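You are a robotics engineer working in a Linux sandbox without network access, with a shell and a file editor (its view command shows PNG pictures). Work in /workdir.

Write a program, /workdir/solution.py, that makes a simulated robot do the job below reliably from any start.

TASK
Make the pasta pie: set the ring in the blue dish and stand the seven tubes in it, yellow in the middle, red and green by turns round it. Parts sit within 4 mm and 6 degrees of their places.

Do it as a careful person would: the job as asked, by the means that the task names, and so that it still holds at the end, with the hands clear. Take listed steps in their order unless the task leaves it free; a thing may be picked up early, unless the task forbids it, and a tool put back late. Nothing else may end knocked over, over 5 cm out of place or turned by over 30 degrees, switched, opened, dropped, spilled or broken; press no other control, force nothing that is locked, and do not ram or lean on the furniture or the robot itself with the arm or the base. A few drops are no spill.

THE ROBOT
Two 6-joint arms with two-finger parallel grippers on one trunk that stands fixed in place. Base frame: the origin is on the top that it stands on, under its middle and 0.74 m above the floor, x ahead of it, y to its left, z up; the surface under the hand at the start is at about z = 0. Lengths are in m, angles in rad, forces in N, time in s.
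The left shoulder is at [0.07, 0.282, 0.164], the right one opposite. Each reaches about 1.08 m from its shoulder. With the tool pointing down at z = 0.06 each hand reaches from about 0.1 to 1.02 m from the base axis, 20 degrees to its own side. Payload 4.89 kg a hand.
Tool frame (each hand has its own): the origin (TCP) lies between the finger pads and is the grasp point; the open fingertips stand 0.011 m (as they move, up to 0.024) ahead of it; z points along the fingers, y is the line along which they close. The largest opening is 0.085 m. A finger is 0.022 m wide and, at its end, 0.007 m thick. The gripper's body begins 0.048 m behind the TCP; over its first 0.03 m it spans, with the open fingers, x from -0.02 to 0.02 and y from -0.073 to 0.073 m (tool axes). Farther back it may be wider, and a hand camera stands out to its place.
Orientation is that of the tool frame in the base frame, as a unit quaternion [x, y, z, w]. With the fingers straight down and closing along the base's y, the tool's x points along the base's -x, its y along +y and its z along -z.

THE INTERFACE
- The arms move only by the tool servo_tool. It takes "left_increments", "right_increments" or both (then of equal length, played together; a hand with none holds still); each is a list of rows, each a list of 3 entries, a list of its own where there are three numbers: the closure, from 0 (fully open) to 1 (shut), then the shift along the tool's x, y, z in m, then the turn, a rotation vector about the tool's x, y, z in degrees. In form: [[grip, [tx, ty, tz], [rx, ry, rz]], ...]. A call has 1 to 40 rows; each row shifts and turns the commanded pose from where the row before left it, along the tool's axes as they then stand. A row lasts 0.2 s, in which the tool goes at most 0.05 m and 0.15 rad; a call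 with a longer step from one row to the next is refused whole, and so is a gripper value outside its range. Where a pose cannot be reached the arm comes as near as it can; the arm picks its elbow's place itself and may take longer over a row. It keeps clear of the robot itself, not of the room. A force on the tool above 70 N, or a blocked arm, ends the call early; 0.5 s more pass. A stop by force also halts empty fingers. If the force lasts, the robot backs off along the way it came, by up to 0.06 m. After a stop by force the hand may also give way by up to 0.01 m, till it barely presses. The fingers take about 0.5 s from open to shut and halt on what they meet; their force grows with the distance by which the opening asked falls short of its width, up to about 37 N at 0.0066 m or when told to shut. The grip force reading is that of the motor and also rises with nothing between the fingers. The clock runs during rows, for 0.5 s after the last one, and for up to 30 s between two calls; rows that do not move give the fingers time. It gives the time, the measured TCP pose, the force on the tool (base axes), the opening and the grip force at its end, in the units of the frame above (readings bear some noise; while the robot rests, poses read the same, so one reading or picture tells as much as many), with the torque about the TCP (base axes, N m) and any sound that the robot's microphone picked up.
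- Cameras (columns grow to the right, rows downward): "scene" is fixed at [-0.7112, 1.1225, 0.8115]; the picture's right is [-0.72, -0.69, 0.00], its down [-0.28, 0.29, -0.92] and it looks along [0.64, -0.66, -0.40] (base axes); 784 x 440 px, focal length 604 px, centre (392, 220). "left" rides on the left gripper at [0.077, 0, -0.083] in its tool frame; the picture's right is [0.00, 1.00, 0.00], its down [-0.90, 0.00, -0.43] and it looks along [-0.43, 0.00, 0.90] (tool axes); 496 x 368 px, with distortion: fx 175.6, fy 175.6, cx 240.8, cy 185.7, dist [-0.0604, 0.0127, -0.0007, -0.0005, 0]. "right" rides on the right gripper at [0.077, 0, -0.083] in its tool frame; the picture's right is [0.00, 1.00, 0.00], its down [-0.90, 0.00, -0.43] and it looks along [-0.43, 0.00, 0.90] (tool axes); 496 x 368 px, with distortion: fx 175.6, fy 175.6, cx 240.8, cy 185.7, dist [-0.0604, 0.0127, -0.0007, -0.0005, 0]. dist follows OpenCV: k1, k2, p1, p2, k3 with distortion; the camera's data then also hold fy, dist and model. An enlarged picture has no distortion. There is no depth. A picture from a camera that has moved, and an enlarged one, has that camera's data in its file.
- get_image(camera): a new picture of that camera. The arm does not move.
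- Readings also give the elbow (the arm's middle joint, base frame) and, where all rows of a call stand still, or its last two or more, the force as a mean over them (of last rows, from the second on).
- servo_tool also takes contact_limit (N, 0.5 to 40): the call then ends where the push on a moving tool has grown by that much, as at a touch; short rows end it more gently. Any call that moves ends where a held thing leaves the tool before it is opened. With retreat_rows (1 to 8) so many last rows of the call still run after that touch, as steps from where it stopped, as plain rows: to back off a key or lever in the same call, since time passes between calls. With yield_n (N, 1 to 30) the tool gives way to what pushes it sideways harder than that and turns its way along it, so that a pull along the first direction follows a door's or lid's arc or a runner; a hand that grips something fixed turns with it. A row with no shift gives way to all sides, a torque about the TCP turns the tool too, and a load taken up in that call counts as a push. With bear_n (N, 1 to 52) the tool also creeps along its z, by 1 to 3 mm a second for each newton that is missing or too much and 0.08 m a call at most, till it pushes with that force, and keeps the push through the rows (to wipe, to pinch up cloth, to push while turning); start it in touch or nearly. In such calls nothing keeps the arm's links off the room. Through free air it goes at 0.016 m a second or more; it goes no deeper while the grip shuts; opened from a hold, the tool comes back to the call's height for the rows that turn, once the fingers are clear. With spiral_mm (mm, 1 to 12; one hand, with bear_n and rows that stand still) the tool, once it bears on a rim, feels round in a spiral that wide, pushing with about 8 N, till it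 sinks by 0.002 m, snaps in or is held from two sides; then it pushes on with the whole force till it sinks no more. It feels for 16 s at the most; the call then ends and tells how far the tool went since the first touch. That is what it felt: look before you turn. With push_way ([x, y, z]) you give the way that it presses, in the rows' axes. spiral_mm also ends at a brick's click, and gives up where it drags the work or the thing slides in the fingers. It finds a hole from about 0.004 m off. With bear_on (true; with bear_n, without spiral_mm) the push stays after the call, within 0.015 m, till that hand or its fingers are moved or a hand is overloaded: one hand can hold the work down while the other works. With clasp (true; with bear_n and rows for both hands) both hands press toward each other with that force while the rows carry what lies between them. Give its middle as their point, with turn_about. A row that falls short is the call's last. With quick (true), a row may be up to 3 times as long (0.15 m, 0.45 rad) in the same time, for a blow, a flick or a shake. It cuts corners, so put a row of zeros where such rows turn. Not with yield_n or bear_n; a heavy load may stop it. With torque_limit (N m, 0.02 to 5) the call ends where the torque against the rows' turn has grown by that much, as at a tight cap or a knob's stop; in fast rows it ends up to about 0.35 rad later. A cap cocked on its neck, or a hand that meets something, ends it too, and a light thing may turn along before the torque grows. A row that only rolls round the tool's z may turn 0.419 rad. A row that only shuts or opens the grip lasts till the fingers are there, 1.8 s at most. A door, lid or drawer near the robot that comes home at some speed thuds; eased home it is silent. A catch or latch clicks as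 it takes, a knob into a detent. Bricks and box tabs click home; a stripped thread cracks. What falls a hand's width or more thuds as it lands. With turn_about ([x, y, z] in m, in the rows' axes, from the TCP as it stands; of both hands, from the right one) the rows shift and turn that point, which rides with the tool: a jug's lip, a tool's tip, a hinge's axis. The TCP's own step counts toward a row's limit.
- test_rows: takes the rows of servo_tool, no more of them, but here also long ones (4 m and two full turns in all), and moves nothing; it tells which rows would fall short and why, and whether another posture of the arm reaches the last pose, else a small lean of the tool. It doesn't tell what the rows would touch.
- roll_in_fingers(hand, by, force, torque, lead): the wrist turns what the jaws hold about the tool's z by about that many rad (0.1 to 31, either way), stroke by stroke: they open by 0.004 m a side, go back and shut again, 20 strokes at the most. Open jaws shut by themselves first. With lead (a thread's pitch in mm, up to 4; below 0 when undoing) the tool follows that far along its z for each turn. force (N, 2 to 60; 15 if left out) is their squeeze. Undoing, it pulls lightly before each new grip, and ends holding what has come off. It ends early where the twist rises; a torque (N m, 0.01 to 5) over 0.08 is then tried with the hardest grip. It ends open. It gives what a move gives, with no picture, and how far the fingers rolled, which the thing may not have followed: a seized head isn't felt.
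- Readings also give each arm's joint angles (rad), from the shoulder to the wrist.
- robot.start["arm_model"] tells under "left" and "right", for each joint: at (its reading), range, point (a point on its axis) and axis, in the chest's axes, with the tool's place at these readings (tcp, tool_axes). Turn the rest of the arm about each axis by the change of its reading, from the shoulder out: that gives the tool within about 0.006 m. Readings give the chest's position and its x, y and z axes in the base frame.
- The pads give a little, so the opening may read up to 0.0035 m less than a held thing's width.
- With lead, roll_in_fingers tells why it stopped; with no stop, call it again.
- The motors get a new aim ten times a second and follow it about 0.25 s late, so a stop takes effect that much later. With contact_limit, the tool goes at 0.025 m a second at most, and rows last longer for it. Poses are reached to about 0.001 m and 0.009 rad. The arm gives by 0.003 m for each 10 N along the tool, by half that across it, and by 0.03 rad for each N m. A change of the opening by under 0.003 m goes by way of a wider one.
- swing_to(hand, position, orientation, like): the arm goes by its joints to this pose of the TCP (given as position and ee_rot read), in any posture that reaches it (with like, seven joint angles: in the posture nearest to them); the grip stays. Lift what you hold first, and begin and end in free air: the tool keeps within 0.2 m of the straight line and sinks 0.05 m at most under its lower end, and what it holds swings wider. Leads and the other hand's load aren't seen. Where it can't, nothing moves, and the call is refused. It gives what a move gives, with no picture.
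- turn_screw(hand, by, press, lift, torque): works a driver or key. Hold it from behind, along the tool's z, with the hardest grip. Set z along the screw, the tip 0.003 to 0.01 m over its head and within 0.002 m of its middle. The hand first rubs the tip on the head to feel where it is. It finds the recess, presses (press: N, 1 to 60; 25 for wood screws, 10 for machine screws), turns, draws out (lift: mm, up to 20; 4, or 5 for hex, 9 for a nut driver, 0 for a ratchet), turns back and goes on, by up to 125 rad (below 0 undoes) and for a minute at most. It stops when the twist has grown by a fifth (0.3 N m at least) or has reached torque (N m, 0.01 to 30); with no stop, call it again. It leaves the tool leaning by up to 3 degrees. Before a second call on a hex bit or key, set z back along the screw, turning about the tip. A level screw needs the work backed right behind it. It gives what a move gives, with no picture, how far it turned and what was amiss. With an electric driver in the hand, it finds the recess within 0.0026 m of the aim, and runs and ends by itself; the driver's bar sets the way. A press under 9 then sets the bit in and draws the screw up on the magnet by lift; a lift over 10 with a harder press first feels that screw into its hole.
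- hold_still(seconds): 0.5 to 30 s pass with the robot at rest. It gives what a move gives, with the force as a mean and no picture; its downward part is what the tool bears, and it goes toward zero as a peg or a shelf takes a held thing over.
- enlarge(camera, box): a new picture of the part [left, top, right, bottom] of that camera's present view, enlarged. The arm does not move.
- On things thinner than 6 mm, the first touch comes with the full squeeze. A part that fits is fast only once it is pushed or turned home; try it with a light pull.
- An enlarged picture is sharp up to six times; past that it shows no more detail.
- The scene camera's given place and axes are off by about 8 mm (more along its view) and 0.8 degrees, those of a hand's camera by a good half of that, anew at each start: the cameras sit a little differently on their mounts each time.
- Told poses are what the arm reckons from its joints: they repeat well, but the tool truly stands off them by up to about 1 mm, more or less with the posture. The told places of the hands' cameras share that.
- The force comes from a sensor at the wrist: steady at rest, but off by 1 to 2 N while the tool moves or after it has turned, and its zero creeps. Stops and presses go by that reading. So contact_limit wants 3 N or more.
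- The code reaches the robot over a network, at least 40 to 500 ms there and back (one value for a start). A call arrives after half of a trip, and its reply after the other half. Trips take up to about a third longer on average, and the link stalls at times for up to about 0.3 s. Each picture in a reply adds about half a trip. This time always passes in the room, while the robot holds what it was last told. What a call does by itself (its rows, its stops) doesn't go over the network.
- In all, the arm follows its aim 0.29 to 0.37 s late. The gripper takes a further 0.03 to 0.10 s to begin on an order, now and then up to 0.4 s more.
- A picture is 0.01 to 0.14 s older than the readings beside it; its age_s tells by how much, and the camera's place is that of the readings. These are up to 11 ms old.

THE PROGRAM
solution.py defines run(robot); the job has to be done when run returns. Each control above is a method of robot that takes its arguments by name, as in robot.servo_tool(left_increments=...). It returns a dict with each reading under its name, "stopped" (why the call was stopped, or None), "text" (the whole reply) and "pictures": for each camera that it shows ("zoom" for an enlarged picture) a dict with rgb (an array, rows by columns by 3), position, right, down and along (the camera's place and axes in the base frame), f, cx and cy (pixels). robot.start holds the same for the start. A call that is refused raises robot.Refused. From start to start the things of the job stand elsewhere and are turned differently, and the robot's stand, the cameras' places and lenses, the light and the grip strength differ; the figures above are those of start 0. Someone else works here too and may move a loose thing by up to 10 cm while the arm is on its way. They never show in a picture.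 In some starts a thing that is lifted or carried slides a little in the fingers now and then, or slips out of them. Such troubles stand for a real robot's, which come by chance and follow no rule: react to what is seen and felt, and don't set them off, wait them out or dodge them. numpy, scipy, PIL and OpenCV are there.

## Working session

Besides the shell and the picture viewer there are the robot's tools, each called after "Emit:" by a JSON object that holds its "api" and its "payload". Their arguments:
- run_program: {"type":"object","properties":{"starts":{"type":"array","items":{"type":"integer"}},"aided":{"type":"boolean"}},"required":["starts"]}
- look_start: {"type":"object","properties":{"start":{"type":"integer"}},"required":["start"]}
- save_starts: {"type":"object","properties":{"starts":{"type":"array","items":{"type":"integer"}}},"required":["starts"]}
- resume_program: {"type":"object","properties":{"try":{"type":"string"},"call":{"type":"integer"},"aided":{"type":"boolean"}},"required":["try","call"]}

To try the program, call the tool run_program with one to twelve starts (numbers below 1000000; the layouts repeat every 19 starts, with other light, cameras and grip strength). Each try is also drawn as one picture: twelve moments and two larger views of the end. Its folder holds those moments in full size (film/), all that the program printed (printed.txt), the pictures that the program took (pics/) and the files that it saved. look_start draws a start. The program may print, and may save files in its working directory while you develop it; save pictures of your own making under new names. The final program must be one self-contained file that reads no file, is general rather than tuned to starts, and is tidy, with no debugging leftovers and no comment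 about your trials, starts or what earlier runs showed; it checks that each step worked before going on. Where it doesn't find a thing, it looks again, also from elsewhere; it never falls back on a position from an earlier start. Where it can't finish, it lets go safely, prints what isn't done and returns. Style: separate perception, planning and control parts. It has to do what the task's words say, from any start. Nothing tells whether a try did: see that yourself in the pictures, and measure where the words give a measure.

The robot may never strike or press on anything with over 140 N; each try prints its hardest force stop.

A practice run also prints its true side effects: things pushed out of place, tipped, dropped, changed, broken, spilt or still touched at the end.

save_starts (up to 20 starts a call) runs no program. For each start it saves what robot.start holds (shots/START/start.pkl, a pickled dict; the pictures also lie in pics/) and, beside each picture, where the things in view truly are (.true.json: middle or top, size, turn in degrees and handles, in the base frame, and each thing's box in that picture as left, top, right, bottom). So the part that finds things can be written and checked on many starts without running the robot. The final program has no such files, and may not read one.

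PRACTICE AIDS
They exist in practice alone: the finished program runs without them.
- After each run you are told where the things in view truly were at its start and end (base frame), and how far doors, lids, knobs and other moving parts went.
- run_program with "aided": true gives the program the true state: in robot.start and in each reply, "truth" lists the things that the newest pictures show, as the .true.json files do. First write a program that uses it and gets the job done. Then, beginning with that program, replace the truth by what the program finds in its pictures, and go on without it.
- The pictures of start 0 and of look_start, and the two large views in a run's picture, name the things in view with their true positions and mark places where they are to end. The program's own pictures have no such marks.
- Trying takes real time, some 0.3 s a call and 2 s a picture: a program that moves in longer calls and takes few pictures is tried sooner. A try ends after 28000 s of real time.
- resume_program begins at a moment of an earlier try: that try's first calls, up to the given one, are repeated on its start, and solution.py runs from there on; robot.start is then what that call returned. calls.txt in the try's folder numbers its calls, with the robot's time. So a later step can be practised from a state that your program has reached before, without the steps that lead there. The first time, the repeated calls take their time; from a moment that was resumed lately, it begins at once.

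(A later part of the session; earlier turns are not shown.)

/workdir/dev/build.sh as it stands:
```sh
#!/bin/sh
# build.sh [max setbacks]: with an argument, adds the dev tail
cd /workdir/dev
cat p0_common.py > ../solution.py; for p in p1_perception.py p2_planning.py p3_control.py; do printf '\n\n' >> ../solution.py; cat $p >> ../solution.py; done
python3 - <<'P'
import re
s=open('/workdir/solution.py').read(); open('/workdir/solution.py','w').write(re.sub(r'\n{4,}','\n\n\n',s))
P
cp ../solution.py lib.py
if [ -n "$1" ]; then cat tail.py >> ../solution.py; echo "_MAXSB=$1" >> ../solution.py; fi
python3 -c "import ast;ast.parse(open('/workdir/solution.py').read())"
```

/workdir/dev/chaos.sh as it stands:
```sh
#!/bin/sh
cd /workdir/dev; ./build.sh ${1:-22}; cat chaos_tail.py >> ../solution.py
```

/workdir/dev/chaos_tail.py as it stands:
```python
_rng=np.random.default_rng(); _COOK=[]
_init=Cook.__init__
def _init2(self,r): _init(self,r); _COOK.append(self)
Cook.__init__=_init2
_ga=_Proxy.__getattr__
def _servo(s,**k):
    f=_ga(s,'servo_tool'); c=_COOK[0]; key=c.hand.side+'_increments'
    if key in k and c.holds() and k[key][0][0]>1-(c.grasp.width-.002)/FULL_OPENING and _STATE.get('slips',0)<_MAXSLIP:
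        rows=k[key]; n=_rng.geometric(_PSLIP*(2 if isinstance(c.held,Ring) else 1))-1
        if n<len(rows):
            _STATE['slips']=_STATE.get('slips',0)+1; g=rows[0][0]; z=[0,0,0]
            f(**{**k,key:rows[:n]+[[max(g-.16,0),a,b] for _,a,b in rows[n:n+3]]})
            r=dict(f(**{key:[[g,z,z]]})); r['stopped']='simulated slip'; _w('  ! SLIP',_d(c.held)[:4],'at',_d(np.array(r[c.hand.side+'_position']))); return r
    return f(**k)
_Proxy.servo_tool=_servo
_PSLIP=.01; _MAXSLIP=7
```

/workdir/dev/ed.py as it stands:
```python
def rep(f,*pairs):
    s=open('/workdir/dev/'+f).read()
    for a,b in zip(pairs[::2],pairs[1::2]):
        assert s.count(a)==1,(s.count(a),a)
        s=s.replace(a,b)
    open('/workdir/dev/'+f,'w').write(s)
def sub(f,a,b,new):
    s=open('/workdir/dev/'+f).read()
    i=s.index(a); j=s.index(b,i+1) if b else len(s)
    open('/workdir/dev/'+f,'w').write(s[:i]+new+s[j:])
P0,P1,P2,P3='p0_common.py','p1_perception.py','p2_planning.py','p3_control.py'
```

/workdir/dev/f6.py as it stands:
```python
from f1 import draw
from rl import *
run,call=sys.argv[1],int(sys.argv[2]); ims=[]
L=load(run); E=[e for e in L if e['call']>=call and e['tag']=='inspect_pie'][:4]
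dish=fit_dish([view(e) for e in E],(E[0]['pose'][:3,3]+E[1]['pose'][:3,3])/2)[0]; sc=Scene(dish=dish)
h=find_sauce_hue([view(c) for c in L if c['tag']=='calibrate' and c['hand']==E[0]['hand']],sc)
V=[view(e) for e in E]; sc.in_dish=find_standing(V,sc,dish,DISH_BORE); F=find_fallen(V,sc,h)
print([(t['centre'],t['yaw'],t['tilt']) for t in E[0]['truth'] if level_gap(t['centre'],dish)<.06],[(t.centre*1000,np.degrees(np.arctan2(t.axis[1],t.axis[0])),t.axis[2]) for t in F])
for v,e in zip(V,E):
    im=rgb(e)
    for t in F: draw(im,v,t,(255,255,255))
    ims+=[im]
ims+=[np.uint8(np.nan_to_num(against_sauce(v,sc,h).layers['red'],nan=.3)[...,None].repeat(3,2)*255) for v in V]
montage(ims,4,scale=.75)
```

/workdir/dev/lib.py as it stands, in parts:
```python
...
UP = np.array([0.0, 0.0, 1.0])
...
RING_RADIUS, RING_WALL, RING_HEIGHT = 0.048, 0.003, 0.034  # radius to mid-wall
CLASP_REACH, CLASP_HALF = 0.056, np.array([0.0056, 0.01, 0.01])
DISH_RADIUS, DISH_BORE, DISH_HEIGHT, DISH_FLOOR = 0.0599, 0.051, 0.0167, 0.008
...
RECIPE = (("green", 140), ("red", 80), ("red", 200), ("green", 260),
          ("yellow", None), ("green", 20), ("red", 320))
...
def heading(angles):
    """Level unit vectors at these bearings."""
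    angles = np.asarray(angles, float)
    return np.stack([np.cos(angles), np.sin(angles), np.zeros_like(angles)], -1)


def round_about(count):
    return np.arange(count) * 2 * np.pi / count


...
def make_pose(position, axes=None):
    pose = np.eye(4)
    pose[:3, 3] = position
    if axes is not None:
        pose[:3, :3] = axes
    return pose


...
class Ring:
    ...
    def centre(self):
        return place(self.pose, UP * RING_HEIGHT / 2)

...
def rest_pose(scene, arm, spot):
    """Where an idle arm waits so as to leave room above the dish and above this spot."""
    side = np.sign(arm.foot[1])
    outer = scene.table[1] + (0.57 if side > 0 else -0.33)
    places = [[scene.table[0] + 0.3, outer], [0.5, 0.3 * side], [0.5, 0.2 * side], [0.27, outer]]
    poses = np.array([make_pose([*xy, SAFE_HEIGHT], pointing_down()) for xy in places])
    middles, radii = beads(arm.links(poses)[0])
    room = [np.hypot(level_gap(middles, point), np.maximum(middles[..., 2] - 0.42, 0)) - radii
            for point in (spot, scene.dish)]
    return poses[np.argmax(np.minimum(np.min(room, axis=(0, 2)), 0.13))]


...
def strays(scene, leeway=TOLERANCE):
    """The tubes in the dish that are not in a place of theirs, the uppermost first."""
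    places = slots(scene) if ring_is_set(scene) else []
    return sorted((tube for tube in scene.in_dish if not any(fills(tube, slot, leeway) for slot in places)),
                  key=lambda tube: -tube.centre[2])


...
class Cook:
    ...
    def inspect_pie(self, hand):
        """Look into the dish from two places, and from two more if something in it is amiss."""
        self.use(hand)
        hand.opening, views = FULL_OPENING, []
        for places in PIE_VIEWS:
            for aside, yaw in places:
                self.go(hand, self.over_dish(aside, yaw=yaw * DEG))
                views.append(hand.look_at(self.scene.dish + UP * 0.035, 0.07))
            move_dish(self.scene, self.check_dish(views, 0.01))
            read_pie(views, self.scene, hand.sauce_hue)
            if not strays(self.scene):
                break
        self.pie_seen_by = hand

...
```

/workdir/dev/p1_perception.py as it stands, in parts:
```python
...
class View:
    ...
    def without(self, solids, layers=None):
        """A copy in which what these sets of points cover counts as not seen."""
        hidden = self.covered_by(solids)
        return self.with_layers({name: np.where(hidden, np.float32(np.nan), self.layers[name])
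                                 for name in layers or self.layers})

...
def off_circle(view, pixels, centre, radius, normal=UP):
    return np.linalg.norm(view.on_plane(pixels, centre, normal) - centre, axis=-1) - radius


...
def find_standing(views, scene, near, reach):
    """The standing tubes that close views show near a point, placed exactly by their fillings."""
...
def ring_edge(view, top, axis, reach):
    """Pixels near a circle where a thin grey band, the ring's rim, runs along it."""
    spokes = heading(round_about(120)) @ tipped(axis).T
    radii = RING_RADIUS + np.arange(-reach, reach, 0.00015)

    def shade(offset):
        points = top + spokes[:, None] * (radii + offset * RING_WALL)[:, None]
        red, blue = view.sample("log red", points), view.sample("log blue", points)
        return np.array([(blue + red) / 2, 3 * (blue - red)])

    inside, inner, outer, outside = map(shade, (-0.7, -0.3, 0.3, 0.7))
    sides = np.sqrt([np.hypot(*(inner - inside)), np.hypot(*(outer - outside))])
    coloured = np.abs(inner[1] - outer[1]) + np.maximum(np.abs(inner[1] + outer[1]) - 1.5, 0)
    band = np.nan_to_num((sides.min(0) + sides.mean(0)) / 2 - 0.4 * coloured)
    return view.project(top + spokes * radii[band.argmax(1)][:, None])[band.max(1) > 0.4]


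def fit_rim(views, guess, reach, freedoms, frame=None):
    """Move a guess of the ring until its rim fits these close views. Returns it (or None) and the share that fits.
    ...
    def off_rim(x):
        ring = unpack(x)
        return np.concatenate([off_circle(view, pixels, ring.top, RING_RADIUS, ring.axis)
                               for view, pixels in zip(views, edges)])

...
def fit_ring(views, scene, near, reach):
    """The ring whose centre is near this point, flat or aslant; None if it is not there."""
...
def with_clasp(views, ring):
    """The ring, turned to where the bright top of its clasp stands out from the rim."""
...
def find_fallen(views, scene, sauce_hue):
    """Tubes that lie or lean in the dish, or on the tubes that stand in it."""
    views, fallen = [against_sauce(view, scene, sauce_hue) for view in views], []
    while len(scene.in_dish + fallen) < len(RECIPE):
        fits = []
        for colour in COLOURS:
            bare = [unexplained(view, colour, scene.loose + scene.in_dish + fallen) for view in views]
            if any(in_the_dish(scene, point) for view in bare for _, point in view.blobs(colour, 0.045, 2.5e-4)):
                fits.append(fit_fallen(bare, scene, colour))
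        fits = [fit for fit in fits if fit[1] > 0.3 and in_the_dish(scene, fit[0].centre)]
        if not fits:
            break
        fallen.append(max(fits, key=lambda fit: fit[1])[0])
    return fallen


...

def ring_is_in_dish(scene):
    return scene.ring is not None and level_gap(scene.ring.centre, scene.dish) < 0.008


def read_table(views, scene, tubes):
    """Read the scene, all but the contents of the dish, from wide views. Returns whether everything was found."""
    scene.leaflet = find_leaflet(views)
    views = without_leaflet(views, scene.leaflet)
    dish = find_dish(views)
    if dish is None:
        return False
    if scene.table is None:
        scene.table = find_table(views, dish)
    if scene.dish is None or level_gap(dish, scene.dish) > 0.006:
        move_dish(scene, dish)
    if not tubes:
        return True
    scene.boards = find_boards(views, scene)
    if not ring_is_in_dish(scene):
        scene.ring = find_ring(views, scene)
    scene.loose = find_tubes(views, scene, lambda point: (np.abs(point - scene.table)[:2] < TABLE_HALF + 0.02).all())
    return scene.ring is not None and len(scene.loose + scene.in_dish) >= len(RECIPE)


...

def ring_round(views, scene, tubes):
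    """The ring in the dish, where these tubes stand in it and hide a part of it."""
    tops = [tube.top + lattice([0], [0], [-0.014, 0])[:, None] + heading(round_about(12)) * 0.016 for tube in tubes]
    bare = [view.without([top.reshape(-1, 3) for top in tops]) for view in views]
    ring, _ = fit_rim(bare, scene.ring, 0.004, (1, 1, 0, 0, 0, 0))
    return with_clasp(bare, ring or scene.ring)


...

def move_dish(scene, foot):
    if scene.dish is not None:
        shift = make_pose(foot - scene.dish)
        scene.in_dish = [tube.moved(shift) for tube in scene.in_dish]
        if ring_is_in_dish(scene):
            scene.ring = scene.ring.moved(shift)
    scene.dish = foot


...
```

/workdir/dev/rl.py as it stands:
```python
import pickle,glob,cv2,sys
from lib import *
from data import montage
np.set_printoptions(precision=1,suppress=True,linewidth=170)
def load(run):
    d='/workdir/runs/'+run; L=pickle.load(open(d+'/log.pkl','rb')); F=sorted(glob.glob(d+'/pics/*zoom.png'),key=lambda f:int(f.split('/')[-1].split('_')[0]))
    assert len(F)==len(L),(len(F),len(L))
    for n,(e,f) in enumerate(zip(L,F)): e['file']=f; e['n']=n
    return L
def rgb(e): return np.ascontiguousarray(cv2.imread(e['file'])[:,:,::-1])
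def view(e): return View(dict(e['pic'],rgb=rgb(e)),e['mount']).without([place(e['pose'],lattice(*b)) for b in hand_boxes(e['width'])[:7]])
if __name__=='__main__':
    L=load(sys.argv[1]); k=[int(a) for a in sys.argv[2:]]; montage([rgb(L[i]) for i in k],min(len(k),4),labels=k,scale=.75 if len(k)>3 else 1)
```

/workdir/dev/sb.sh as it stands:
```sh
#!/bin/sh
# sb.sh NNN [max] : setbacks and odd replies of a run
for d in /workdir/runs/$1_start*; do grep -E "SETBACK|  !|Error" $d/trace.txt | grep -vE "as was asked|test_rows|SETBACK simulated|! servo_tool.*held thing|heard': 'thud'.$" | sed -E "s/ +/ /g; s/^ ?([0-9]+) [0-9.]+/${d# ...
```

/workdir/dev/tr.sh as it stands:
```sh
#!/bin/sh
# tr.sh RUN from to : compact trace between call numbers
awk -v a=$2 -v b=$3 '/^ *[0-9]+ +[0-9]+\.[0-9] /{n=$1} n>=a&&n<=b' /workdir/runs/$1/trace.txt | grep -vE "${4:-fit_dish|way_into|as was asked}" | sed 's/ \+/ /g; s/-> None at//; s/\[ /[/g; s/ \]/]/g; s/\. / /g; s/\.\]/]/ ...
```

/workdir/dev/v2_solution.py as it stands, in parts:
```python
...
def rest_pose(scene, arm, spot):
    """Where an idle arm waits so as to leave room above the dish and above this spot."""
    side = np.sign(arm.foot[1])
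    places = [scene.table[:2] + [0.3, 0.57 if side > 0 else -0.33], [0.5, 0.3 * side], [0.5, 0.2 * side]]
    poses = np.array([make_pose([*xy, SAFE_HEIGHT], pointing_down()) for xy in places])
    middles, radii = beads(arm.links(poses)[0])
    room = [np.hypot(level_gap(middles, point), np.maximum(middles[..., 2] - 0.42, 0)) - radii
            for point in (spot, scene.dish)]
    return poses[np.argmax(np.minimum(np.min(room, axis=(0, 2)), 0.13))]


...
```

```bash
cd /workdir/dev; export OMP_NUM_THREADS=1; python3 - <<'E'
from rl import *
L=load('015_start32')
seen=set()
for e in L:
    for t in e['truth'] or []:
        if t['name'] not in seen: seen.add(t['name']); print({k:v for k,v in t.items() if k not in('box','boxes')})
E
grep -h "look_at_held.*ring" ../runs/015_*/trace.txt | cut -c1-120;  grep -h "feel_to.*0.0015 ->" ../runs/015_*/trace.txt | grep -E " w[0-9]\.[0-9] " | cut -c1-150
```

```text
{'name': 'baking ring', 'centre': [0.486, 0.413, 0.017], 'size': [0.112, 0.099, 0.034], 'yaw': 135.0, 'tilt': 0, 'foot_top_z': [0.0, 0.034]}
{'name': 'filled pasta tube', 'centre': [0.23, -0.249, 0.015], 'size': [0.03, 0.03, 0.048], 'yaw': -179.0, 'tilt': 90, 'foot_top_z': [-0.006, 0.036]}
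{'name': 'leaflet', 'centre': [0.587, 0.102, 0.133], 'size': [0.42, 0.193, 0.265], 'yaw': -90.0, 'tilt': 0, 'foot_top_z': [0.0, 0.265]}
{'name': 'floured board', 'centre': [0.297, 0.206, 0.005], 'size': [0.13, 0.14, 0.01], 'yaw': -59.0, 'tilt': 0, 'foot_top_z': [0.0, 0.01]}
{'name': 'iron pie dish', 'centre': [0.355, 0.011, 0.009], 'size': [0.12, 0.12, 0.017], 'yaw': -90.0, 'tilt': 0, 'foot_top_z': [0.0, 0.017]}
  97  157.3 look_at_held -> None ring[ -1.4 -48.   42.3] b-45.0 t[ 1.8 -0. ] 
  96  143.3 look_at_held -> None ring[  0.3 -48.   42.7] b-105.0 t[ 0.3 -0. ] 
 125  182.7 look_at_held -> None ring[ 1.  48.  41.1] b-45.0 t[0.9 0. ] 
  96  140.7 look_at_held -> None ring[-0.2 48.  42.3] b-30.0 t[ 0.9 -0. ] 
 131  196.2 look_at_held -> None ring[  0.9 -48.   42.4] b-75.0 t[0.9 0. ] 
  96  141.6 look_at_held -> None ring[ 0.4 48.  42.9] b-45.0 t[1.5 0. ] 
  96  124.1 look_at_held -> None ring[ 0.5 48.  42.8] b-45.0 t[1.6 0. ] 
 119  152.2 look_at_held -> None ring[  1.9 -48.   41.8] b-75.0 t[-0.8  0. ] 
  99  163.7 feel_to left [334.4  54.   47.3] 0.0015 -> 0.0027 at[334.3  53.9  50. ] w4.0 F[-0.6, -0.2, 0.1] 
  98  148.5 feel_to left [283.2  50.   47.7] 0.0015 -> 0.0091 at[283.4  50.3  56.8] w3.6 F[0.0, 0.1, -0.9] 
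 101  152.6 feel_to left [284.7  50.   47.7] 0.0015 -> 0.0103 at[284.7  49.8  58. ] w3.6 F[-0.8, 0.4, 0.3] 
 104  158.0 feel_to left [281.7  50.   47.7] 0.0015 -> 0.0021 at[282.5  50.1  49.8] w3.6 F[-0.5, 0.2, 0.5] 
 127  188.7 feel_to left [276.7 -31.5  46.1] 0.0015 -> 0.0030 at[277.2 -31.7  49.1] w4.0 F[0.1, -0.1, 0.3] 
  98  147.3 feel_to left [ 386.8 -125.4   47.3] 0.0015 -> 0.0021 at[ 386.3 -125.9   49.4] w4.0 F[-0.6, 0.0, -0.2] 
 133  202.0 feel_to left [310.5   9.7  47.4] 0.0015 -> 0.0019 at[310.1  10.1  49.3] w4.2 F[-0.4, 0.4, -0.4] 
  98  148.2 feel_to left [ 376.8 -131.7   47.9] 0.0015 -> 0.0024 at[ 376.5 -132.2   50.3] w4.0 F[-0.1, 0.0, -0.4] 
  98  129.8 feel_to left [376.1 -82.7  47.8] 0.0015 -> 0.0023 at[376.2 -83.   50.1] w4.0 F[-0.7, -0.7, -0.4] 
 121  157.8 feel_to left [359.6   7.7  46.8] 0.0015 -> 0.0033 at[359.7   7.9  50.1] w4.0 F[-0.5, 0.4, 0.1] 
```

```bash
cd /workdir/dev; export OMP_NUM_THREADS=1; cat g4.py; sed -n 28,45p g1.py; python3 - <<'E'
from ed import *
rep(P0,"CLASP_REACH, CLASP_HALF =","RIM_RADIUS = 0.0485  # of the bright band that the ring's top shows\nCLASP_REACH, CLASP_HALF =")
rep(P1,"radii = RING_RADIUS + np.arange(-reach, reach, 0.00015)","radii = RIM_RADIUS + np.arange(-reach, reach, 0.00015)",
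"off_circle(view, pixels, ring.top, RING_RADIUS, ring.axis)","off_circle(view, pixels, ring.top, RIM_RADIUS, ring.axis)")
E
./build.sh; (timeout 550 python3 h1.py 017_start6 > o1.txt &  timeout 550 python3 h1.py 015_start3[2-5] > o2.txt; wait); cat o1.txt o2.txt
```

```text
from g1 import *
import lib
o=[]
for i,(name,dish,c,T,S,C) in enumerate(cases()):
    V=[view(e) for e in C]; r=fit_ring(V,Scene(dish=dish),c+[.003,.003,-.003],.012)
    o.append(name+(' None' if r is None else ' %.2f %.0f'%(blue_share(V,r),wrapped(r.bearing-T['yaw']*DEG)/DEG)))
print(' | '.join(o))
  for d in sorted(glob.glob('/workdir/runs/016_*')):
    run=d.split('/')[-1]; L=load(run)
    dish=np.array([t for c in L for t in (c['truth'] or []) if 'dish' in t['name']][0]['centre']); dish[2]=0
    for e in [e for e in L if e['tag']=='_make' and L[e['n']-1]['tag']!='_make']:
        T=[t for t in e['truth'] if 'ring' in t['name']][0]; n=e['n']; k=n
        while L[k-1]['tag']=='survey': k-=1
        c=np.array(T['centre'])-heading(T['yaw']*DEG)*.0063
        yield '%s:%d'%(run[-2:],n),dish,c,T,L[k:k+8],[q for q in L[n:n+2] if q['tag']=='_make']
if __name__=='__main__':
  out={}
  for i,(name,dish,c,T,S,C) in enumerate(cases()):
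    if i%2!=int(sys.argv[1]): continue
    V=[view(e) for e in S]; sc=Scene(dish=dish); sc.leaflet=find_leaflet(V); V=without_leaflet(V,sc.leaflet); sc.table=find_table(V,dish)
    r,val=find_ring2(V,table_points(sc,.008,.04)); out[name]=r
    print(name,'%.2f'%val,np.round((r.centre-c)*1000),'t%.0f/%.0f'%(np.degrees(np.arccos(r.axis[2])),T['tilt']),'dd%.0f'%(level_gap(c,dish)*1000),flush=True)
  pickle.dump(out,open('g1_%s.pkl'%sys.argv[1],'wb'))
017_start61 333 n4 0.50 0.51 z-0.6 t1.4 | 341 n4 0.48 0.53 z0.4 t1.0 | 369 n5 0.48 0.53 z0.3 t1.4 | 407 n5 0.51 0.53 z0.2 t1.3 | 447 n5 0.49 0.56 z0.2 t1.3 | 474 n6 0.42 0.42 z0.4 t1.2 | 498 n6 0.38 0.45 z1.0 t0.7 | 525 n7 0.37 0.40 z1.1 t0.9
017_start62 244 n4 0.59 0.60 z-0.5 t1.4 | 269 n5 0.59 0.61 z-0.1 t1.0 | 314 n4 0.71 0.71 z0.2 t0.3 | 341 n5 0.59 0.58 z0.0 t0.7 | 349 n5 0.57 0.62 z0.6 t1.1 | 378 n6 0.40 0.49 z1.7 t0.8 | 442 n6 0.45 0.52 z1.2 t1.0 | 507 n6 0.44 0.51 z1.5 t1.0 | 626 n6 0.47 0.50 z0.9 t1.1 | 710 n6 T(z22 t32) 0.10X 0.14 X | 755 n5 T(z5 t6) 0.53 0.78 z5.5 t7.6 | 782 n4 T(z4 t5) 0.51 0.68 z4.2 t6.4 | 809 n5 0.58 0.58 z-0.0 t1.8 | 836 n6 0.42 0.45 z0.6 t1.2 | 863 n7 0.40 0.47 z1.1 t1.6
017_start64 461 n4 0.51 0.55 z-0.2 t1.3 | 485 n4 0.51 0.55 z-0.2 t1.0 | 522 n4 0.48 0.53 z-0.2 t1.7 | 583 n5 0.42 0.47 z0.2 t1.1 | 610 n6 0.38 0.45 z1.8 t1.2 | 653 n7 0.31X 0.40 z2.4 t0.7
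015_start32 230 n4 0.51 0.53 z-0.4 t1.9 | 295 n5 0.49 0.52 z-0.2 t1.5 | 342 n6 0.42 0.44 z0.3 t1.2 | 369 n7 0.38 0.43 z0.4 t1.4
015_start33 272 n4 0.52 0.58 z-0.1 t1.8 | 299 n5 0.51 0.54 z-0.1 t1.5 | 307 n5 0.50 0.53 z0.3 t1.0 | 350 n6 0.41 0.48 z1.2 t0.7 | 358 n6 0.47 0.49 z0.7 t1.0 | 462 n6 0.48 0.49 z0.8 t0.8 | 507 n7 0.34 0.43 z0.7 t1.0
015_start34 262 n4 0.57 0.60 z-0.0 t0.9 | 270 n4 0.55 0.58 z-0.2 t1.3 | 297 n5 0.50 0.57 z0.2 t1.2 | 324 n6 0.44 0.48 z1.1 t0.7 | 351 n7 0.43 0.45 z1.5 t0.5
015_start35 465 n4 0.52 0.54 z0.5 t0.7 | 508 n5 0.49 0.53 z0.1 t1.0 | 533 n5 0.48 0.53 z0.0 t1.3 | 564 n6 0.37 0.41 z0.6 t1.1 | 586 n6 0.40 0.42 z1.2 t0.3 | 633 n7 0.42 0.44 z2.0 t0.6
```

```bash
cd /workdir/dev; export OMP_NUM_THREADS=1; python3 - <<'E'
from ed import *
sub(P1,'def ring_round(','def move_dish(','''def ring_round_tubes(views, seated):
    """The ring in the dish, of which tubes hide a part: seated, unless it clearly stands proud; None if it is gone."""
    flat, flat_share = fit_rim(views, seated, 0.004, (1, 1, 0, 0, 0, 0))
    free, free_share = fit_rim(views, seated, 0.006, (1, 1, 1, 1, 1, 0))
    if free and free_share > flat_share + 0.1 and free.centre[2] > seated.centre[2] + 0.003:
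        return with_clasp(views, free)
    return with_clasp(views, flat or seated) if flat_share > 0.18 else None


def read_pie(views, scene, sauce_hue):
    """Read what the dish holds from close views."""
    scene.in_dish = find_standing(views, scene, scene.dish, DISH_RADIUS)
    scene.in_dish += find_fallen(views, scene, sauce_hue)
    collar = np.vstack([heading(round_about(12)) * 0.016 - UP * depth for depth in (0.0, 0.014)])
    views = [view.without([tube.top + collar for tube in scene.in_dish]) for view in views]
    seated = Ring(make_pose(scene.dish + UP * DISH_FLOOR))
    if not ring_is_in_dish(scene):
        scene.ring = fit_ring(views, scene, seated.centre, 0.006) or scene.ring
    elif scene.in_dish:
        scene.ring = ring_round_tubes(views, seated)
    else:
        scene.ring = fit_ring(views, scene, seated.centre, 0.006)


''')
rep(P1,'''def ring_is_in_dish(scene):''','''def all_tubes_found(scene):
    return len(scene.loose + scene.in_dish) >= len(RECIPE)


def ring_is_in_dish(scene):''',
"return scene.ring is not None and len(scene.loose + scene.in_dish) >= len(RECIPE)","return scene.ring is not None and all_tubes_found(scene)",
"fit[1] > 0.3 and","fit[1] > 0.29 and")
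rep(P3,"            if not strays(self.scene):\n                break","            if not strays(self.scene) and (all_tubes_found(self.scene) or not self.scene.in_dish):\n                break",
"and from two more if something in it is amiss","and from two more if a tube is astray or may be hidden")
rep(P2,", [0.5, 0.2 * side], [0.27, outer]]",", [0.5, 0.2 * side]]")
E
./build.sh; cat t5.py; cat t11.py
```

```text
import sys,pickle,time
from lib import *
np.set_printoptions(precision=2,suppress=True,linewidth=170)
W=pickle.load(open('worlds.pkl','rb')); st=pickle.load(open('../shots/0/start.pkl','rb'))
class R: start=st; Refused=KeyError
def scene_of(w):
    sc=Scene(); sc.dish=np.array(w['dish']['centre'])*[1,1,0]; sc.table=sc.dish.copy()
    a=(w['leaflet']['yaw']+90)*DEG; sc.leaflet=make_pose(np.array(w['leaflet']['centre'])*[1,1,0]-.096*heading(a),turn(UP*a))
    a=w['ring']['yaw']*DEG; sc.ring=Ring(make_pose(np.array(w['ring']['centre'])*[1,1,0]-.0063*heading(a),turn(UP*a)))
    sc.boards=[make_pose(b['centre'],turn(UP*b['yaw']*DEG)) for b in w['boards']]
    sc.loose=[Tube(t['colour'],np.array(t['centre']),np.array(t.get('axis',UP))) for t in w['tubes']]
    return sc
if __name__=='__main__':
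  for s in map(int,sys.argv[1:]):
    c=Cook(R); c.scene=sc=scene_of(W[s]); o=[]
    for th in [sc.ring]+sc.loose:
        t=time.time(); r=[]
        for h in c.hands:
            g=next(c.planner(h,th,th.centre).pick_ups(rest_pose(sc,h.arm,sc.dish),th,[]),None)
            r.append((g.cost,h.side[0],g.rest_pitch/DEG,g.opening*1000) if g else (99,'-',0,0))
        if min(r)[0]>(1.8 if getattr(th,'upright',1) else 5): o.append((th.colour[0]+('' if th.upright else '_') if isinstance(th,Tube) else 'ring')+' %.1f %s p%.0f o%.0f'%min(r)+' (%.1f) %.0fs'%(max(r)[0],time.time()-t))
        sc.ring=Ring(make_pose(sc.dish+UP*.008,turn(UP*CLASP_BEARING)))
    print(s,' | '.join(o))
from t5 import *
c=Cook(R); c.scene=sc=scene_of(W[14]); arm=c.hands[0].arm; spot=np.array([.014,.236,.024])
places=[[.555,.58],[.5,.3],[.5,.2],[.27,.58],[.2,.6]]
poses = np.array([make_pose([*xy, SAFE_HEIGHT], pointing_down()) for xy in places])
L,awk=arm.links(poses); middles, radii = beads(L)
room = np.array([np.hypot(level_gap(middles, point), np.maximum(middles[..., 2] - 0.42, 0)) - radii for point in (spot, sc.dish)])
print(room.min(2)*1000,room.argmin(2)//7,awk,arm.foot,arm.offset,rest_pose(sc,arm,spot)[:3,3])
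```

```bash
cd /workdir/dev; export OMP_NUM_THREADS=1; (timeout 570 python3 t5.py 0 1 2 3 4 5 6 7 8 9 > o1.txt &  timeout 570 python3 t5.py 10 11 12 13 14 15 16 17 18 > o2.txt; wait); cat o1.txt o2.txt; ./sb.sh 015 | grep -E "^33"
```

```text
0 
1 
2 
3 g 2.7 l p0 o50 (4.4) 2s
4 r_ 5.4 r p-55 o50 (5.5) 3s
5 
6 
7 
8 y_ 5.0 r p65 o50 (5.8) 2s
9 
10 
11 
12 g 4.0 l p-20 o50 (4.2) 2s
13 y_ 9.7 l p0 o68 (10.8) 1s | g_ 9.8 l p0 o68 (11.1) 1s
14 ring 1.9 l p0 o30 (99.0) 0s | g 3.2 l p20 o50 (4.2) 3s
15 
16 y_ 5.3 r p65 o50 (5.6) 2s | r_ 6.1 l p65 o35 (6.5) 3s
17 
18 
33:364 the hand has no room there [stand_in_pie, take, approach]
33:418 the hand has no room there [stand_in_pie, take, approach]
33:452 the hand has no room there [stand_in_pie, approach]
```

```bash
cd /workdir/dev; ./chaos.sh 26; echo ok
```

```text
ok
```

Emit:
{"api": "run_program", "payload": {"starts": [71,70,73,69,79,84], "aided": true}}

```text
start 71: the program ran to its end; ended at 3756 s after 2407 calls; force stops 0; side effects: pp ring is still touched; picture: runs/018_start71/film.png
truly, at the start (base frame, m): baking ring middle [0.255, 0.43, 0.017], turned -149.0 degrees; filled pasta tube middle [0.305, -0.202, 0.034], turned -86.0 degrees; filled pasta tube middle [0.014, 0.236, 0.024], turned 46.0 degrees; filled pasta tube middle [0.257, 0.164, 0.034], turned -135.0 degrees; filled pasta tube middle [0.253, -0.132, 0.034], turned -144.0 degrees; filled pasta tube middle [0.218, 0.231, 0.034], turned 35.0 degrees; filled pasta tube middle [0.326, -0.144, 0.034], turned -161.0 degrees; filled pasta tube middle [0.062, -0.07, 0.024], turned 66.0 degrees; leaflet middle [0.498, 0.034, 0.133], turned -102.0 degrees; iron pie dish middle [0.255, 0.011, 0.009], turned -90.0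 degrees; floured board middle [0.268, -0.172, 0.005], turned -86.0 degrees; floured board middle [0.228, 0.18, 0.005], turned -90.0 degrees
truly, at the end (base frame, m): baking ring middle [0.253, 0.004, 0.035], turned -106.0 degrees; filled pasta tube middle [0.303, -0.204, 0.034], turned -87.0 degrees; filled pasta tube middle [0.014, 0.236, 0.024], turned 46.0 degrees; filled pasta tube middle [0.335, 0.096, 0.024], turned 155.0 degrees; filled pasta tube middle [0.253, -0.132, 0.034], turned -144.0 degrees; filled pasta tube middle [0.218, 0.232, 0.034], turned 36.0 degrees; filled pasta tube middle [0.513, -0.456, 0.015], turned -86.0 degrees; filled pasta tube middle [0.062, -0.07, 0.024], turned 66.0 degrees; iron pie dish middle [0.255, 0.011, 0.009], turned -90.0 degrees; floured board middle [0.268, -0.172, 0.005], turned -87.0 degrees; floured board middle [0.228, 0.18, 0.005], turned -90.0 degrees; leaflet middle [0.499, 0.034, 0.133], turned -101.0 degrees
CRASH SystemError('too many')
setbacks 27

start 70: the program ran to its end; ended at 1502 s after 760 calls; force stops 0; side effects: none; picture: runs/018_start70/film.png
truly, at the start (base frame, m): baking ring middle [0.486, 0.413, 0.017], turned 135.0 degrees; filled pasta tube middle [0.23, -0.249, 0.015], turned -179.0 degrees; filled pasta tube middle [0.278, 0.238, 0.034], turned -50.0 degrees; filled pasta tube middle [0.436, 0.209, 0.024], turned 137.0 degrees; filled pasta tube middle [0.353, -0.091, 0.024], turned -144.0 degrees; filled pasta tube middle [0.243, 0.084, 0.015], turned 138.0 degrees; filled pasta tube middle [0.247, -0.111, 0.034], turned -82.0 degrees; filled pasta tube middle [0.189, -0.254, 0.015], turned -177.0 degrees; leaflet middle [0.587, 0.102,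 0.133], turned -90.0 degrees; iron pie dish middle [0.355, 0.011, 0.009], turned -90.0 degrees; floured board middle [0.297, 0.206, 0.005], turned -59.0 degrees; floured board middle [0.217, -0.147, 0.005], turned -82.0 degrees
truly, at the end (base frame, m): baking ring middle [0.352, 0.006, 0.025], turned -110.0 degrees; filled pasta tube middle [0.354, 0.012, 0.032], turned 69.0 degrees; filled pasta tube middle [0.355, 0.042, 0.032], turned -74.0 degrees; filled pasta tube middle [0.382, 0.028, 0.032], turned 107.0 degrees; filled pasta tube middle [0.329, -0.004, 0.032], turned 16.0 degrees; filled pasta tube middle [0.328, 0.027, 0.032], turned 179.0 degrees; filled pasta tube middle [0.382, -0.002, 0.032], turned -92.0 degrees; filled pasta tube middle [0.355, -0.019, 0.032], turned 137.0 degrees; leaflet middle [0.587, 0.102, 0.133], turned -90.0 degrees; floured board middle [0.297, 0.206, 0.005], turned -59.0 degrees; floured board middle [0.217, -0.147, 0.005], turned -82.0 degrees
The pasta pie is made.
setbacks 8

start 73: the program ran to its end; ended at 1365 s after 757 calls; force stops 0; side effects: none; picture: runs/018_start73/film.png
truly, at the start (base frame, m): baking ring middle [0.425, 0.347, 0.017], turned -171.0 degrees; filled pasta tube middle [0.458, -0.323, 0.015], turned 98.0 degrees; filled pasta tube middle [0.189, 0.178, 0.024], turned 76.0 degrees; filled pasta tube middle [0.404, 0.071, 0.015], turned 9.0 degrees; filled pasta tube middle [0.305, -0.187, 0.034], turned 63.0 degrees; filled pasta tube middle [0.113, -0.027, 0.024], turned 141.0 degrees; filled pasta tube middle [0.43, -0.176, 0.015], turned 100.0 degrees; filled pasta tube middle [0.152, -0.13, 0.024], turned 13.0 degrees; leaflet middle [0.569, -0.03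, 0.133], turned -91.0 degrees; floured board middle [0.34, -0.238, 0.005], turned -74.0 degrees; iron pie dish middle [0.305, -0.039, 0.009], turned -90.0 degrees; floured board middle [0.346, 0.162, 0.005], turned -80.0 degrees
truly, at the end (base frame, m): baking ring middle [0.303, -0.045, 0.025], turned -109.0 degrees; filled pasta tube middle [0.306, -0.037, 0.032], turned 83.0 degrees; filled pasta tube middle [0.304, -0.008, 0.032], turned -16.0 degrees; filled pasta tube middle [0.277, -0.024, 0.032], turned -110.0 degrees; filled pasta tube middle [0.332, -0.053, 0.032], turned 54.0 degrees; filled pasta tube middle [0.306, -0.069, 0.032], turned -35.0 degrees; filled pasta tube middle [0.28, -0.053, 0.032], turned 21.0 degrees; filled pasta tube middle [0.331, -0.022, 0.032], turned 36.0 degrees; floured board middle [0.34, -0.238, 0.005], turned -74.0 degrees; floured board middle [0.346, 0.162, 0.005], turned -80.0 degrees; leaflet middle [0.569, -0.03, 0.133], turned -91.0 degrees
The pasta pie is made.
setbacks 9

start 69: the program ran to its end; ended at 1575 s after 898 calls; force stops 0; side effects: none; picture: runs/018_start69/film.png
truly, at the start (base frame, m): baking ring middle [0.214, 0.329, 0.017], turned -177.0 degrees; filled pasta tube middle [0.303, -0.373, 0.024], turned -171.0 degrees; filled pasta tube middle [0.155, 0.18, 0.034], turned -103.0 degrees; filled pasta tube middle [0.312, 0.081, 0.024], turned -171.0 degrees; filled pasta tube middle [0.08, -0.123, 0.015], turned -109.0 degrees; filled pasta tube middle [0.156, 0.12, 0.034], turned 70.0 degrees; filled pasta tube middle [0.277, -0.14, 0.024], turned -122.0 degrees; filled pasta tube middle [0.137, -0.27, 0.034], turned 161.0 degrees; leaflet middle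 [0.518, 0.025, 0.133], turned -86.0 degrees; iron pie dish middle [0.255, -0.039, 0.009], turned -90.0 degrees; floured board middle [0.148, -0.223, 0.005], turned -110.0 degrees; floured board middle [0.182, 0.142, 0.005], turned -103.0 degrees
truly, at the end (base frame, m): baking ring middle [0.253, -0.046, 0.025], turned -110.0 degrees; filled pasta tube middle [0.253, -0.039, 0.032], turned -174.0 degrees; filled pasta tube middle [0.281, -0.056, 0.032], turned -63.0 degrees; filled pasta tube middle [0.227, -0.025, 0.032], turned -129.0 degrees; filled pasta tube middle [0.227, -0.055, 0.032], turned -98.0 degrees; filled pasta tube middle [0.28, -0.024, 0.032], turned 55.0 degrees; filled pasta tube middle [0.254, -0.008, 0.032], turned -73.0 degrees; filled pasta tube middle [0.253, -0.07, 0.032], turned -144.0 degrees; leaflet middle [0.518, 0.025, 0.133], turned -86.0 degrees
The pasta pie is made.
setbacks 6

start 79: the program ran to its end; ended at 1111 s after 721 calls; force stops 0; side effects: none; picture: runs/018_start79/film.png
truly, at the start (base frame, m): baking ring middle [0.304, 0.29, 0.017], turned -44.0 degrees; filled pasta tube middle [0.26, -0.341, 0.024], turned 78.0 degrees; filled pasta tube middle [0.263, 0.161, 0.034], turned 81.0 degrees; filled pasta tube middle [0.351, -0.028, 0.024], turned 108.0 degrees; filled pasta tube middle [0.2, -0.225, 0.034], turned -98.0 degrees; filled pasta tube middle [0.137, -0.098, 0.024], turned 95.0 degrees; filled pasta tube middle [0.264, -0.215, 0.024], turned -50.0 degrees; filled pasta tube middle [0.179, -0.331, 0.034], turned 159.0 degrees; leaflet middle [0.522, -0.084, 0.133], turned -83.0 degrees; floured board middle [0.275, 0.108, 0.005], turned -98.0 degrees
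truly, at the end (base frame, m): baking ring middle [0.331, 0.088, 0.027], turned -99.0 degrees; filled pasta tube middle [0.25, -0.103, 0.032], turned 72.0 degrees; filled pasta tube middle [0.263, 0.161, 0.034], turned 81.0 degrees; filled pasta tube middle [0.281, -0.074, 0.032], turned 101.0 degrees; filled pasta tube middle [0.255, -0.06, 0.032], turned -83.0 degrees; filled pasta tube middle [0.229, -0.076, 0.032], turned 160.0 degrees; filled pasta tube middle [0.282, -0.104, 0.032], turned -79.0 degrees; filled pasta tube middle [0.179, -0.331, 0.034], turned 159.0 degrees; leaflet middle [0.522, -0.084, 0.133], turned -83.0 degrees; floured board middle [0.275, 0.108, 0.005], turned -98.0 degrees
Not done: the ring is not set in the dish
setbacks 14

start 84: the program ran to its end; ended at 1779 s after 1160 calls; force stops 0; side effects: none; picture: runs/018_start84/film.png
truly, at the start (base frame, m): baking ring middle [0.408, 0.368, 0.017], turned 123.0 degrees; filled pasta tube middle [0.491, -0.366, 0.015], turned 84.0 degrees; filled pasta tube middle [0.245, 0.187, 0.015], turned 174.0 degrees; filled pasta tube middle [0.338, 0.079, 0.034], turned 59.0 degrees; filled pasta tube middle [0.378, -0.311, 0.034], turned 40.0 degrees; filled pasta tube middle [0.228, 0.101, 0.034], turned 148.0 degrees; filled pasta tube middle [0.457, -0.285, 0.024], turned -103.0 degrees; filled pasta tube middle [0.281, -0.188, 0.024], turned -61.0 degrees; leaflet middle [0.628, -0.131, 0.133], turned -86.0 degrees; floured board middle [0.371, -0.309, 0.005], turned -90.0 degrees; iron pie dish middle [0.355, -0.089, 0.009], turned -90.0 degrees
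truly, at the end (base frame, m): baking ring middle [0.353, -0.093, 0.025], turned -110.0 degrees; filled pasta tube middle [0.354, -0.088, 0.032], turned 128.0 degrees; filled pasta tube middle [0.328, -0.104, 0.032], turned 51.0 degrees; filled pasta tube middle [0.354, -0.12, 0.032], turned -94.0 degrees; filled pasta tube middle [0.355, -0.058, 0.032], turned 30.0 degrees; filled pasta tube middle [0.381, -0.073, 0.032], turned 163.0 degrees; filled pasta tube middle [0.381, -0.103, 0.032], turned -77.0 degrees; filled pasta tube middle [0.328, -0.073, 0.032], turned 8.0 degrees; floured board middle [0.371, -0.309, 0.005], turned -90.0 degrees; leaflet middle [0.628, -0.131, 0.133], turned -86.0 degrees; iron pie dish middle [0.355, -0.089, 0.009], turned -90.0 degrees; floured board middle [0.279, 0.086, 0.005], turned -91.0 degrees
The pasta pie is made.
setbacks 17
```

```bash
cd /workdir/dev; ./sb.sh 018 45 | grep -E "^(71|79|84)" | cut -c1-150
```

```text
71:98 ! SLIP ring at [288 144 134]
71:147 ! SLIP ring at [247 58 134]
71:249 ! SLIP r[ 0 at [281 -7 111]
71:252 the fingers do not hold what they should [tube, insert, check_hold]
71:327 ! SLIP ring at [ 489 -277 360]
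71:371 ! SLIP r[ 7 at [ 572 -452 67 ]
71:371 the spot is not free [put_aside, set_down]
71:422 ! SLIP ring at [273 -33 71]
71:480 ! SLIP ring at [274 -34 54]
71:487 the ring caught on the dish [add_ring, set_ring]
71:583 the ring caught on the dish [add_ring, set_ring]
71:679 the ring caught on the dish [add_ring, set_ring]
71:775 the ring caught on the dish [add_ring, set_ring]
71:871 the ring caught on the dish [add_ring, set_ring]
71:967 the ring caught on the dish [add_ring, set_ring]
71:1063 the ring caught on the dish [add_ring, set_ring]
71:1159 the ring caught on the dish [add_ring, set_ring]
71:1255 the ring caught on the dish [add_ring, set_ring]
71:1351 the ring caught on the dish [add_ring, set_ring]
71:1447 the ring caught on the dish [add_ring, set_ring]
71:1543 the ring caught on the dish [add_ring, set_ring]
71:1639 the ring caught on the dish [add_ring, set_ring]
71:1735 the ring caught on the dish [add_ring, set_ring]
71:1831 the ring caught on the dish [add_ring, set_ring]
71:1927 the ring caught on the dish [add_ring, set_ring]
71:2023 the ring caught on the dish [add_ring, set_ring]
71:2119 the ring caught on the dish [add_ring, set_ring]
71:2215 the ring caught on the dish [add_ring, set_ring]
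71:2311 the ring caught on the dish [add_ring, set_ring]
71:2407 the ring caught on the dish [add_ring, set_ring]
79:95 the fingers do not hold what they should [add_ring, set_ring, take, check_hold]
79:134 ! SLIP ring at [390 311 96 ]
79:134 the fingers do not hold what they should [add_ring, set_ring, take, check_hold]
79:173 the fingers do not hold what they should [add_ring, set_ring, take, check_hold]
79:245 ! SLIP g[ 0 at [282 -75 75]
79:337 ! SLIP g[-0 at [229 -74 80 ]
79:337 the fingers do not hold what they should [tube, insert, check_hold]
79:400 ! SLIP y[ 0 at [255 -89 135 ]
79:445 ! SLIP ring at [ 211 -110 134]
79:445 the fingers do not hold what they should [put_aside, take, check_hold]
79:492 ! SLIP ring at [347 141 134]
79:521 a tube that is wrong in the dish cannot be taken out [next_step]
79:537 a tube that is wrong in the dish cannot be taken out [next_step]
79:565 a tube that is wrong in the dish cannot be taken out [next_step]
79:603 a tube that is wrong in the dish cannot be taken out [next_step]
79:641 a tube that is wrong in the dish cannot be taken out [next_step]
79:679 a tube that is wrong in the dish cannot be taken out [next_step]
79:717 a tube that is wrong in the dish cannot be taken out [next_step]
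84:95 the fingers do not hold what they should [add_ring, set_ring, take, check_hold]
84:136 ! SLIP ring at [394 140 135]
84:177 ! SLIP ring at [396 44 135 ]
84:222 ! SLIP ring at [324 114 100]
84:222 the fingers do not hold what they should [add_ring, set_ring, take, check_hold]
84:293 ! SLIP g[ 0 at [380 -74 106]
84:295 the fingers do not hold what they should [tube, insert, check_hold]
84:334 ! SLIP r[ 0 at [381 -97 134]
84:405 ! SLIP r[ 0 at [ 415 -117 134]
84:439 the fingers do not hold what they should [tube, take, check_hold]
84:478 ! SLIP g[ 0 at [383 -67 134]
84:686 stopped in row 31 (right hand): the held thing left the tool [tube, set_down, approach, move]
84:729 stopped in row 27 (right hand): the held thing left the tool [tube, set_down, approach, move]
84:791 the dish is not where it was [tube, look_at_held, check_dish]
84:832 the fingers do not hold what they should [tube, take, check_hold]
84:893 the dish is not where it was [tube, look_at_held, check_dish]
84:934 the fingers do not hold what they should [tube, take, check_hold]
84:1020 the fingers do not hold what they should [tube, take, check_hold]
84:1080 stopped in row 9 (left hand): the held thing left the tool [tube, approach, move]
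```

```bash
cd /workdir/dev; W=210 ./tr.sh 018_start71 244 345 'fit_dish|way_into|as was asked|set_opening|feel_to|approach|loose|fit_ring'; echo; W=210 ./tr.sh 018_start71 455 520 'fit_dish|way_into|as was asked|loose|approach'; python3 f6.py 018_start71 252
```

```text
 246 374.5 look_at_held -> None r[0.9 -0.5 37.3] 
 249 380.1 ! SLIP r[0 at [281.9 -7.4 111.1]
 252 388.4 SETBACK the fingers do not hold what they should ['next_step', 'add_tube', 'stand_in_pie', 'insert', 'check_hold']
 260 397.9 read_pie [v70, v71] dish[255.7 10.5 0] ring[254.8 9.7 8] b-111.5 t[0 0] boards2
 in [g[283.6 25.4 32], r[243.4 28.8 23] t90.0]  -> None 
 266 412.2 read_pie [v70, v71, v72, v73] dish[255.6 10.4 0] ring[254.9 9.7 8] b-111.0 t[0 0] boards2
 in [g[283.4 25.3 32], r[243.4 28.9 23] t90.0]  -> None (1.6s)
 282 433.7 read_table [v74, v75, v76, v77, v78, v79, v80, v81] dish[255.6 10.4 0] ring[254.9 9.7 8] b-111.0 t[0 0] boards2
 in [g[283.4 25.3 32], r[243.4 28.9 23] t90.0] -> True (1.4s)
 282 433.7 choose [r[243.4 28.9 23] t90.0] -> None 
 282 433.7 choose [g[283.4 25.3 32]] -> [g[283.4 25.3 32], right] (1.5s)
 286 447.7 look_closely g[283.4 25.3 32] -> g[283.4 25.3 32] 
 299 474.0 set_down -> None 
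 305 479.9 read_pie [v82, v83] dish[255.4 10.7 0] ring[255.3 10.4 8] b-111.5 t[0 0] boards2
 in [r[243.9 29.2 23] t90.0]  -> None 
 311 494.2 read_pie [v82, v83, v84, v85] dish[255.6 10.5 0] ring[255.5 10.2 8] b-111.0 t[0 0] boards2
 in [r[243.9 29.1 23] t90.0]  -> None (1.5s)
 311 494.2 choose [r[243.9 29.1 23] t90.0] -> None 
 311 494.2 choose [ring[255.5 10.2 8] b-111.0 t[0 0]] -> [ring[255.5 10.2 8] b-111.0 t[0 0], right] 
 in [r[243.9 29.1 23] t90.0] [255.5 10.2 25] 0.0120 -> ring[255.5 9.7 8] b-111.0 t[0 0] 
 317 504.9 look_closely ring[255.5 10.2 8] b-111.0 t[0 0] -> ring[255.5 9.7 8] b-111.0 t[0 0] 
 326 523.8 ! servo_tool {'heard': 'thud'}
 327 525.0 ! SLIP ring at [489.7 -277.7 360.3]
 in [r[247.6 12.7 23] t90.0] [255.7 10.6 25] 0.0060 -> None 
 334 532.5 read_pie [v88, v89] dish[255.7 10.6 0] None boards2
 in [r[247.6 12.7 23] t90.0]  -> None (1.1s)
 in [r[246.5 12.6 23] t90.0] [255.6 10.5 25] 0.0060 -> None 
 340 547.1 read_pie [v88, v89, v90, v91] dish[255.6 10.5 0] None boards2
 in [r[246.5 12.6 23] t90.0]  -> None (2.1s)

 457 722.3 set_opening left 0.0300 [236.1 -31.4 135.3] w30.4 F[0.8, 1.0, -0.3] 
 458 725.5 feel_to left [235.9 -31.5 80.2] 0.0050 6 -> -0.0004 at[236.1 -31.3 79.8] w30.4 F[0.5, -0.2, 0.0] 
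 459 728.3 feel_to left [235.9 -31.5 55.2] 0.0030 5 -> -0.0004 at[235.8 -30.8 54.8] w30.4 F[-0.2, -0.2, 0.2] 
 460 729.7 set_opening left 0.0000 [235.6 -30.9 54.8] w3.9 F[0.0, 0.2, -0.3] 
 465 735.1 look_at_held -> None ring[-0.4 48 41.2] b-45.0 t[0.1 0] 
 467 740.4 feel_to left [274.9 -32.8 46.2] 0.0015 -> 0.0094 at[275.2 -32.5 55.6] w3.9 F[0.8, 0.0, 0.5] 
 470 744.8 feel_to left [276.4 -32.8 46.2] 0.0015 -> 0.0093 at[276.5 -32.8 55.5] w3.9 F[0.6, 0.3, 1.2] 
 473 749.1 feel_to left [273.4 -32.8 46.2] 0.0015 -> 0.0095 at[272.8 -33 55.7] w3.9 F[0.1, -0.4, 1.1] 
 476 753.6 feel_to left [275.6 -31.5 46.2] 0.0015 -> 0.0092 at[275.5 -31.2 55.4] w3.9 F[0.0, -0.2, 0.4] 
 480 759.0 ! SLIP ring at [274.6 -34.4 54.8]
 480 759.0 feel_to left [274.1 -34.1 46.2] 0.0015 -> 0.0086 at[274.6 -34.4 54.8] w3.9 F[-0.3, 0.1, 0.6] 
 483 763.4 feel_to left [274.1 -31.5 46.2] 0.0015 -> 0.0085 at[274.4 -31.8 54.7] w3.9 F[0.1, -0.5, 0.8] 
 486 767.9 feel_to left [275.6 -34.1 46.2] 0.0015 -> 0.0084 at[275.4 -33.4 54.6] w3.9 F[0.2, 0.4, 0.7] 
 487 769.1 SETBACK the ring caught on the dish ['next_step', 'add_ring', 'set_ring']
 491 783.7 feel_to left [567.9 333.3 56.2] 0.0050 6 -> 0.0006 at[568.4 333.6 56.8] w4.3 F[-0.2, 0.4, -0.2] 
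 492 787.4 feel_to left [567.9 333.3 35.2] 0.0015 -> 0.0049 at[568.3 334 40.1] w3.9 F[-0.2, -0.1, 0.2] 
 493 788.8 set_opening left 0.0199 [568.4 334 40.1] w19.9 F[0.3, -0.4, -0.3] 
 494 790.6 set_down -> None 
 494 790.6 set_opening left 0.0199 [568.5 334.4 134.6] w19.9 F[-0.2, -0.1, -1.3] 
 500 799.2 fit_ring [v130, v131] dish[255.1 11 0] ring[544.7 375.9 -1] b-105.0 t[-0.2 -0.2] boards2
 in [] [255.1 11 25] 0.0060 -> None 
 500 799.2 read_pie [v130, v131] dish[255.1 11 0] ring[544.7 375.9 -1] b-105.0 t[-0.2 -0.2] boards2
 in []  -> None 
 516 815.5 read_table [v132, v133, v134, v135, v136, v137, v138, v139] dish[255.1 11 0] ring[542.6 378.9 0] b0.0 t[0 0] boards2
 in [] -> True (2.2s)
 516 815.5 choose [ring[542.6 378.9 0] b0.0 t[0 0]] -> [ring[542.6 378.9 0] b0.0 t[0 0], left] 
[([0.252, 0.004, 0.025], -111.0, 0), ([0.283, 0.026, 0.032], -146.0, 0), ([0.242, 0.029, 0.023], 100.0, 90), ([0.255, 0.011, 0.009], -90.0, 0)] [(array([243.4,  29. ,  23. ]), np.float64(9.172910690013099), np.float64(6.123233995736766e-17))]
```

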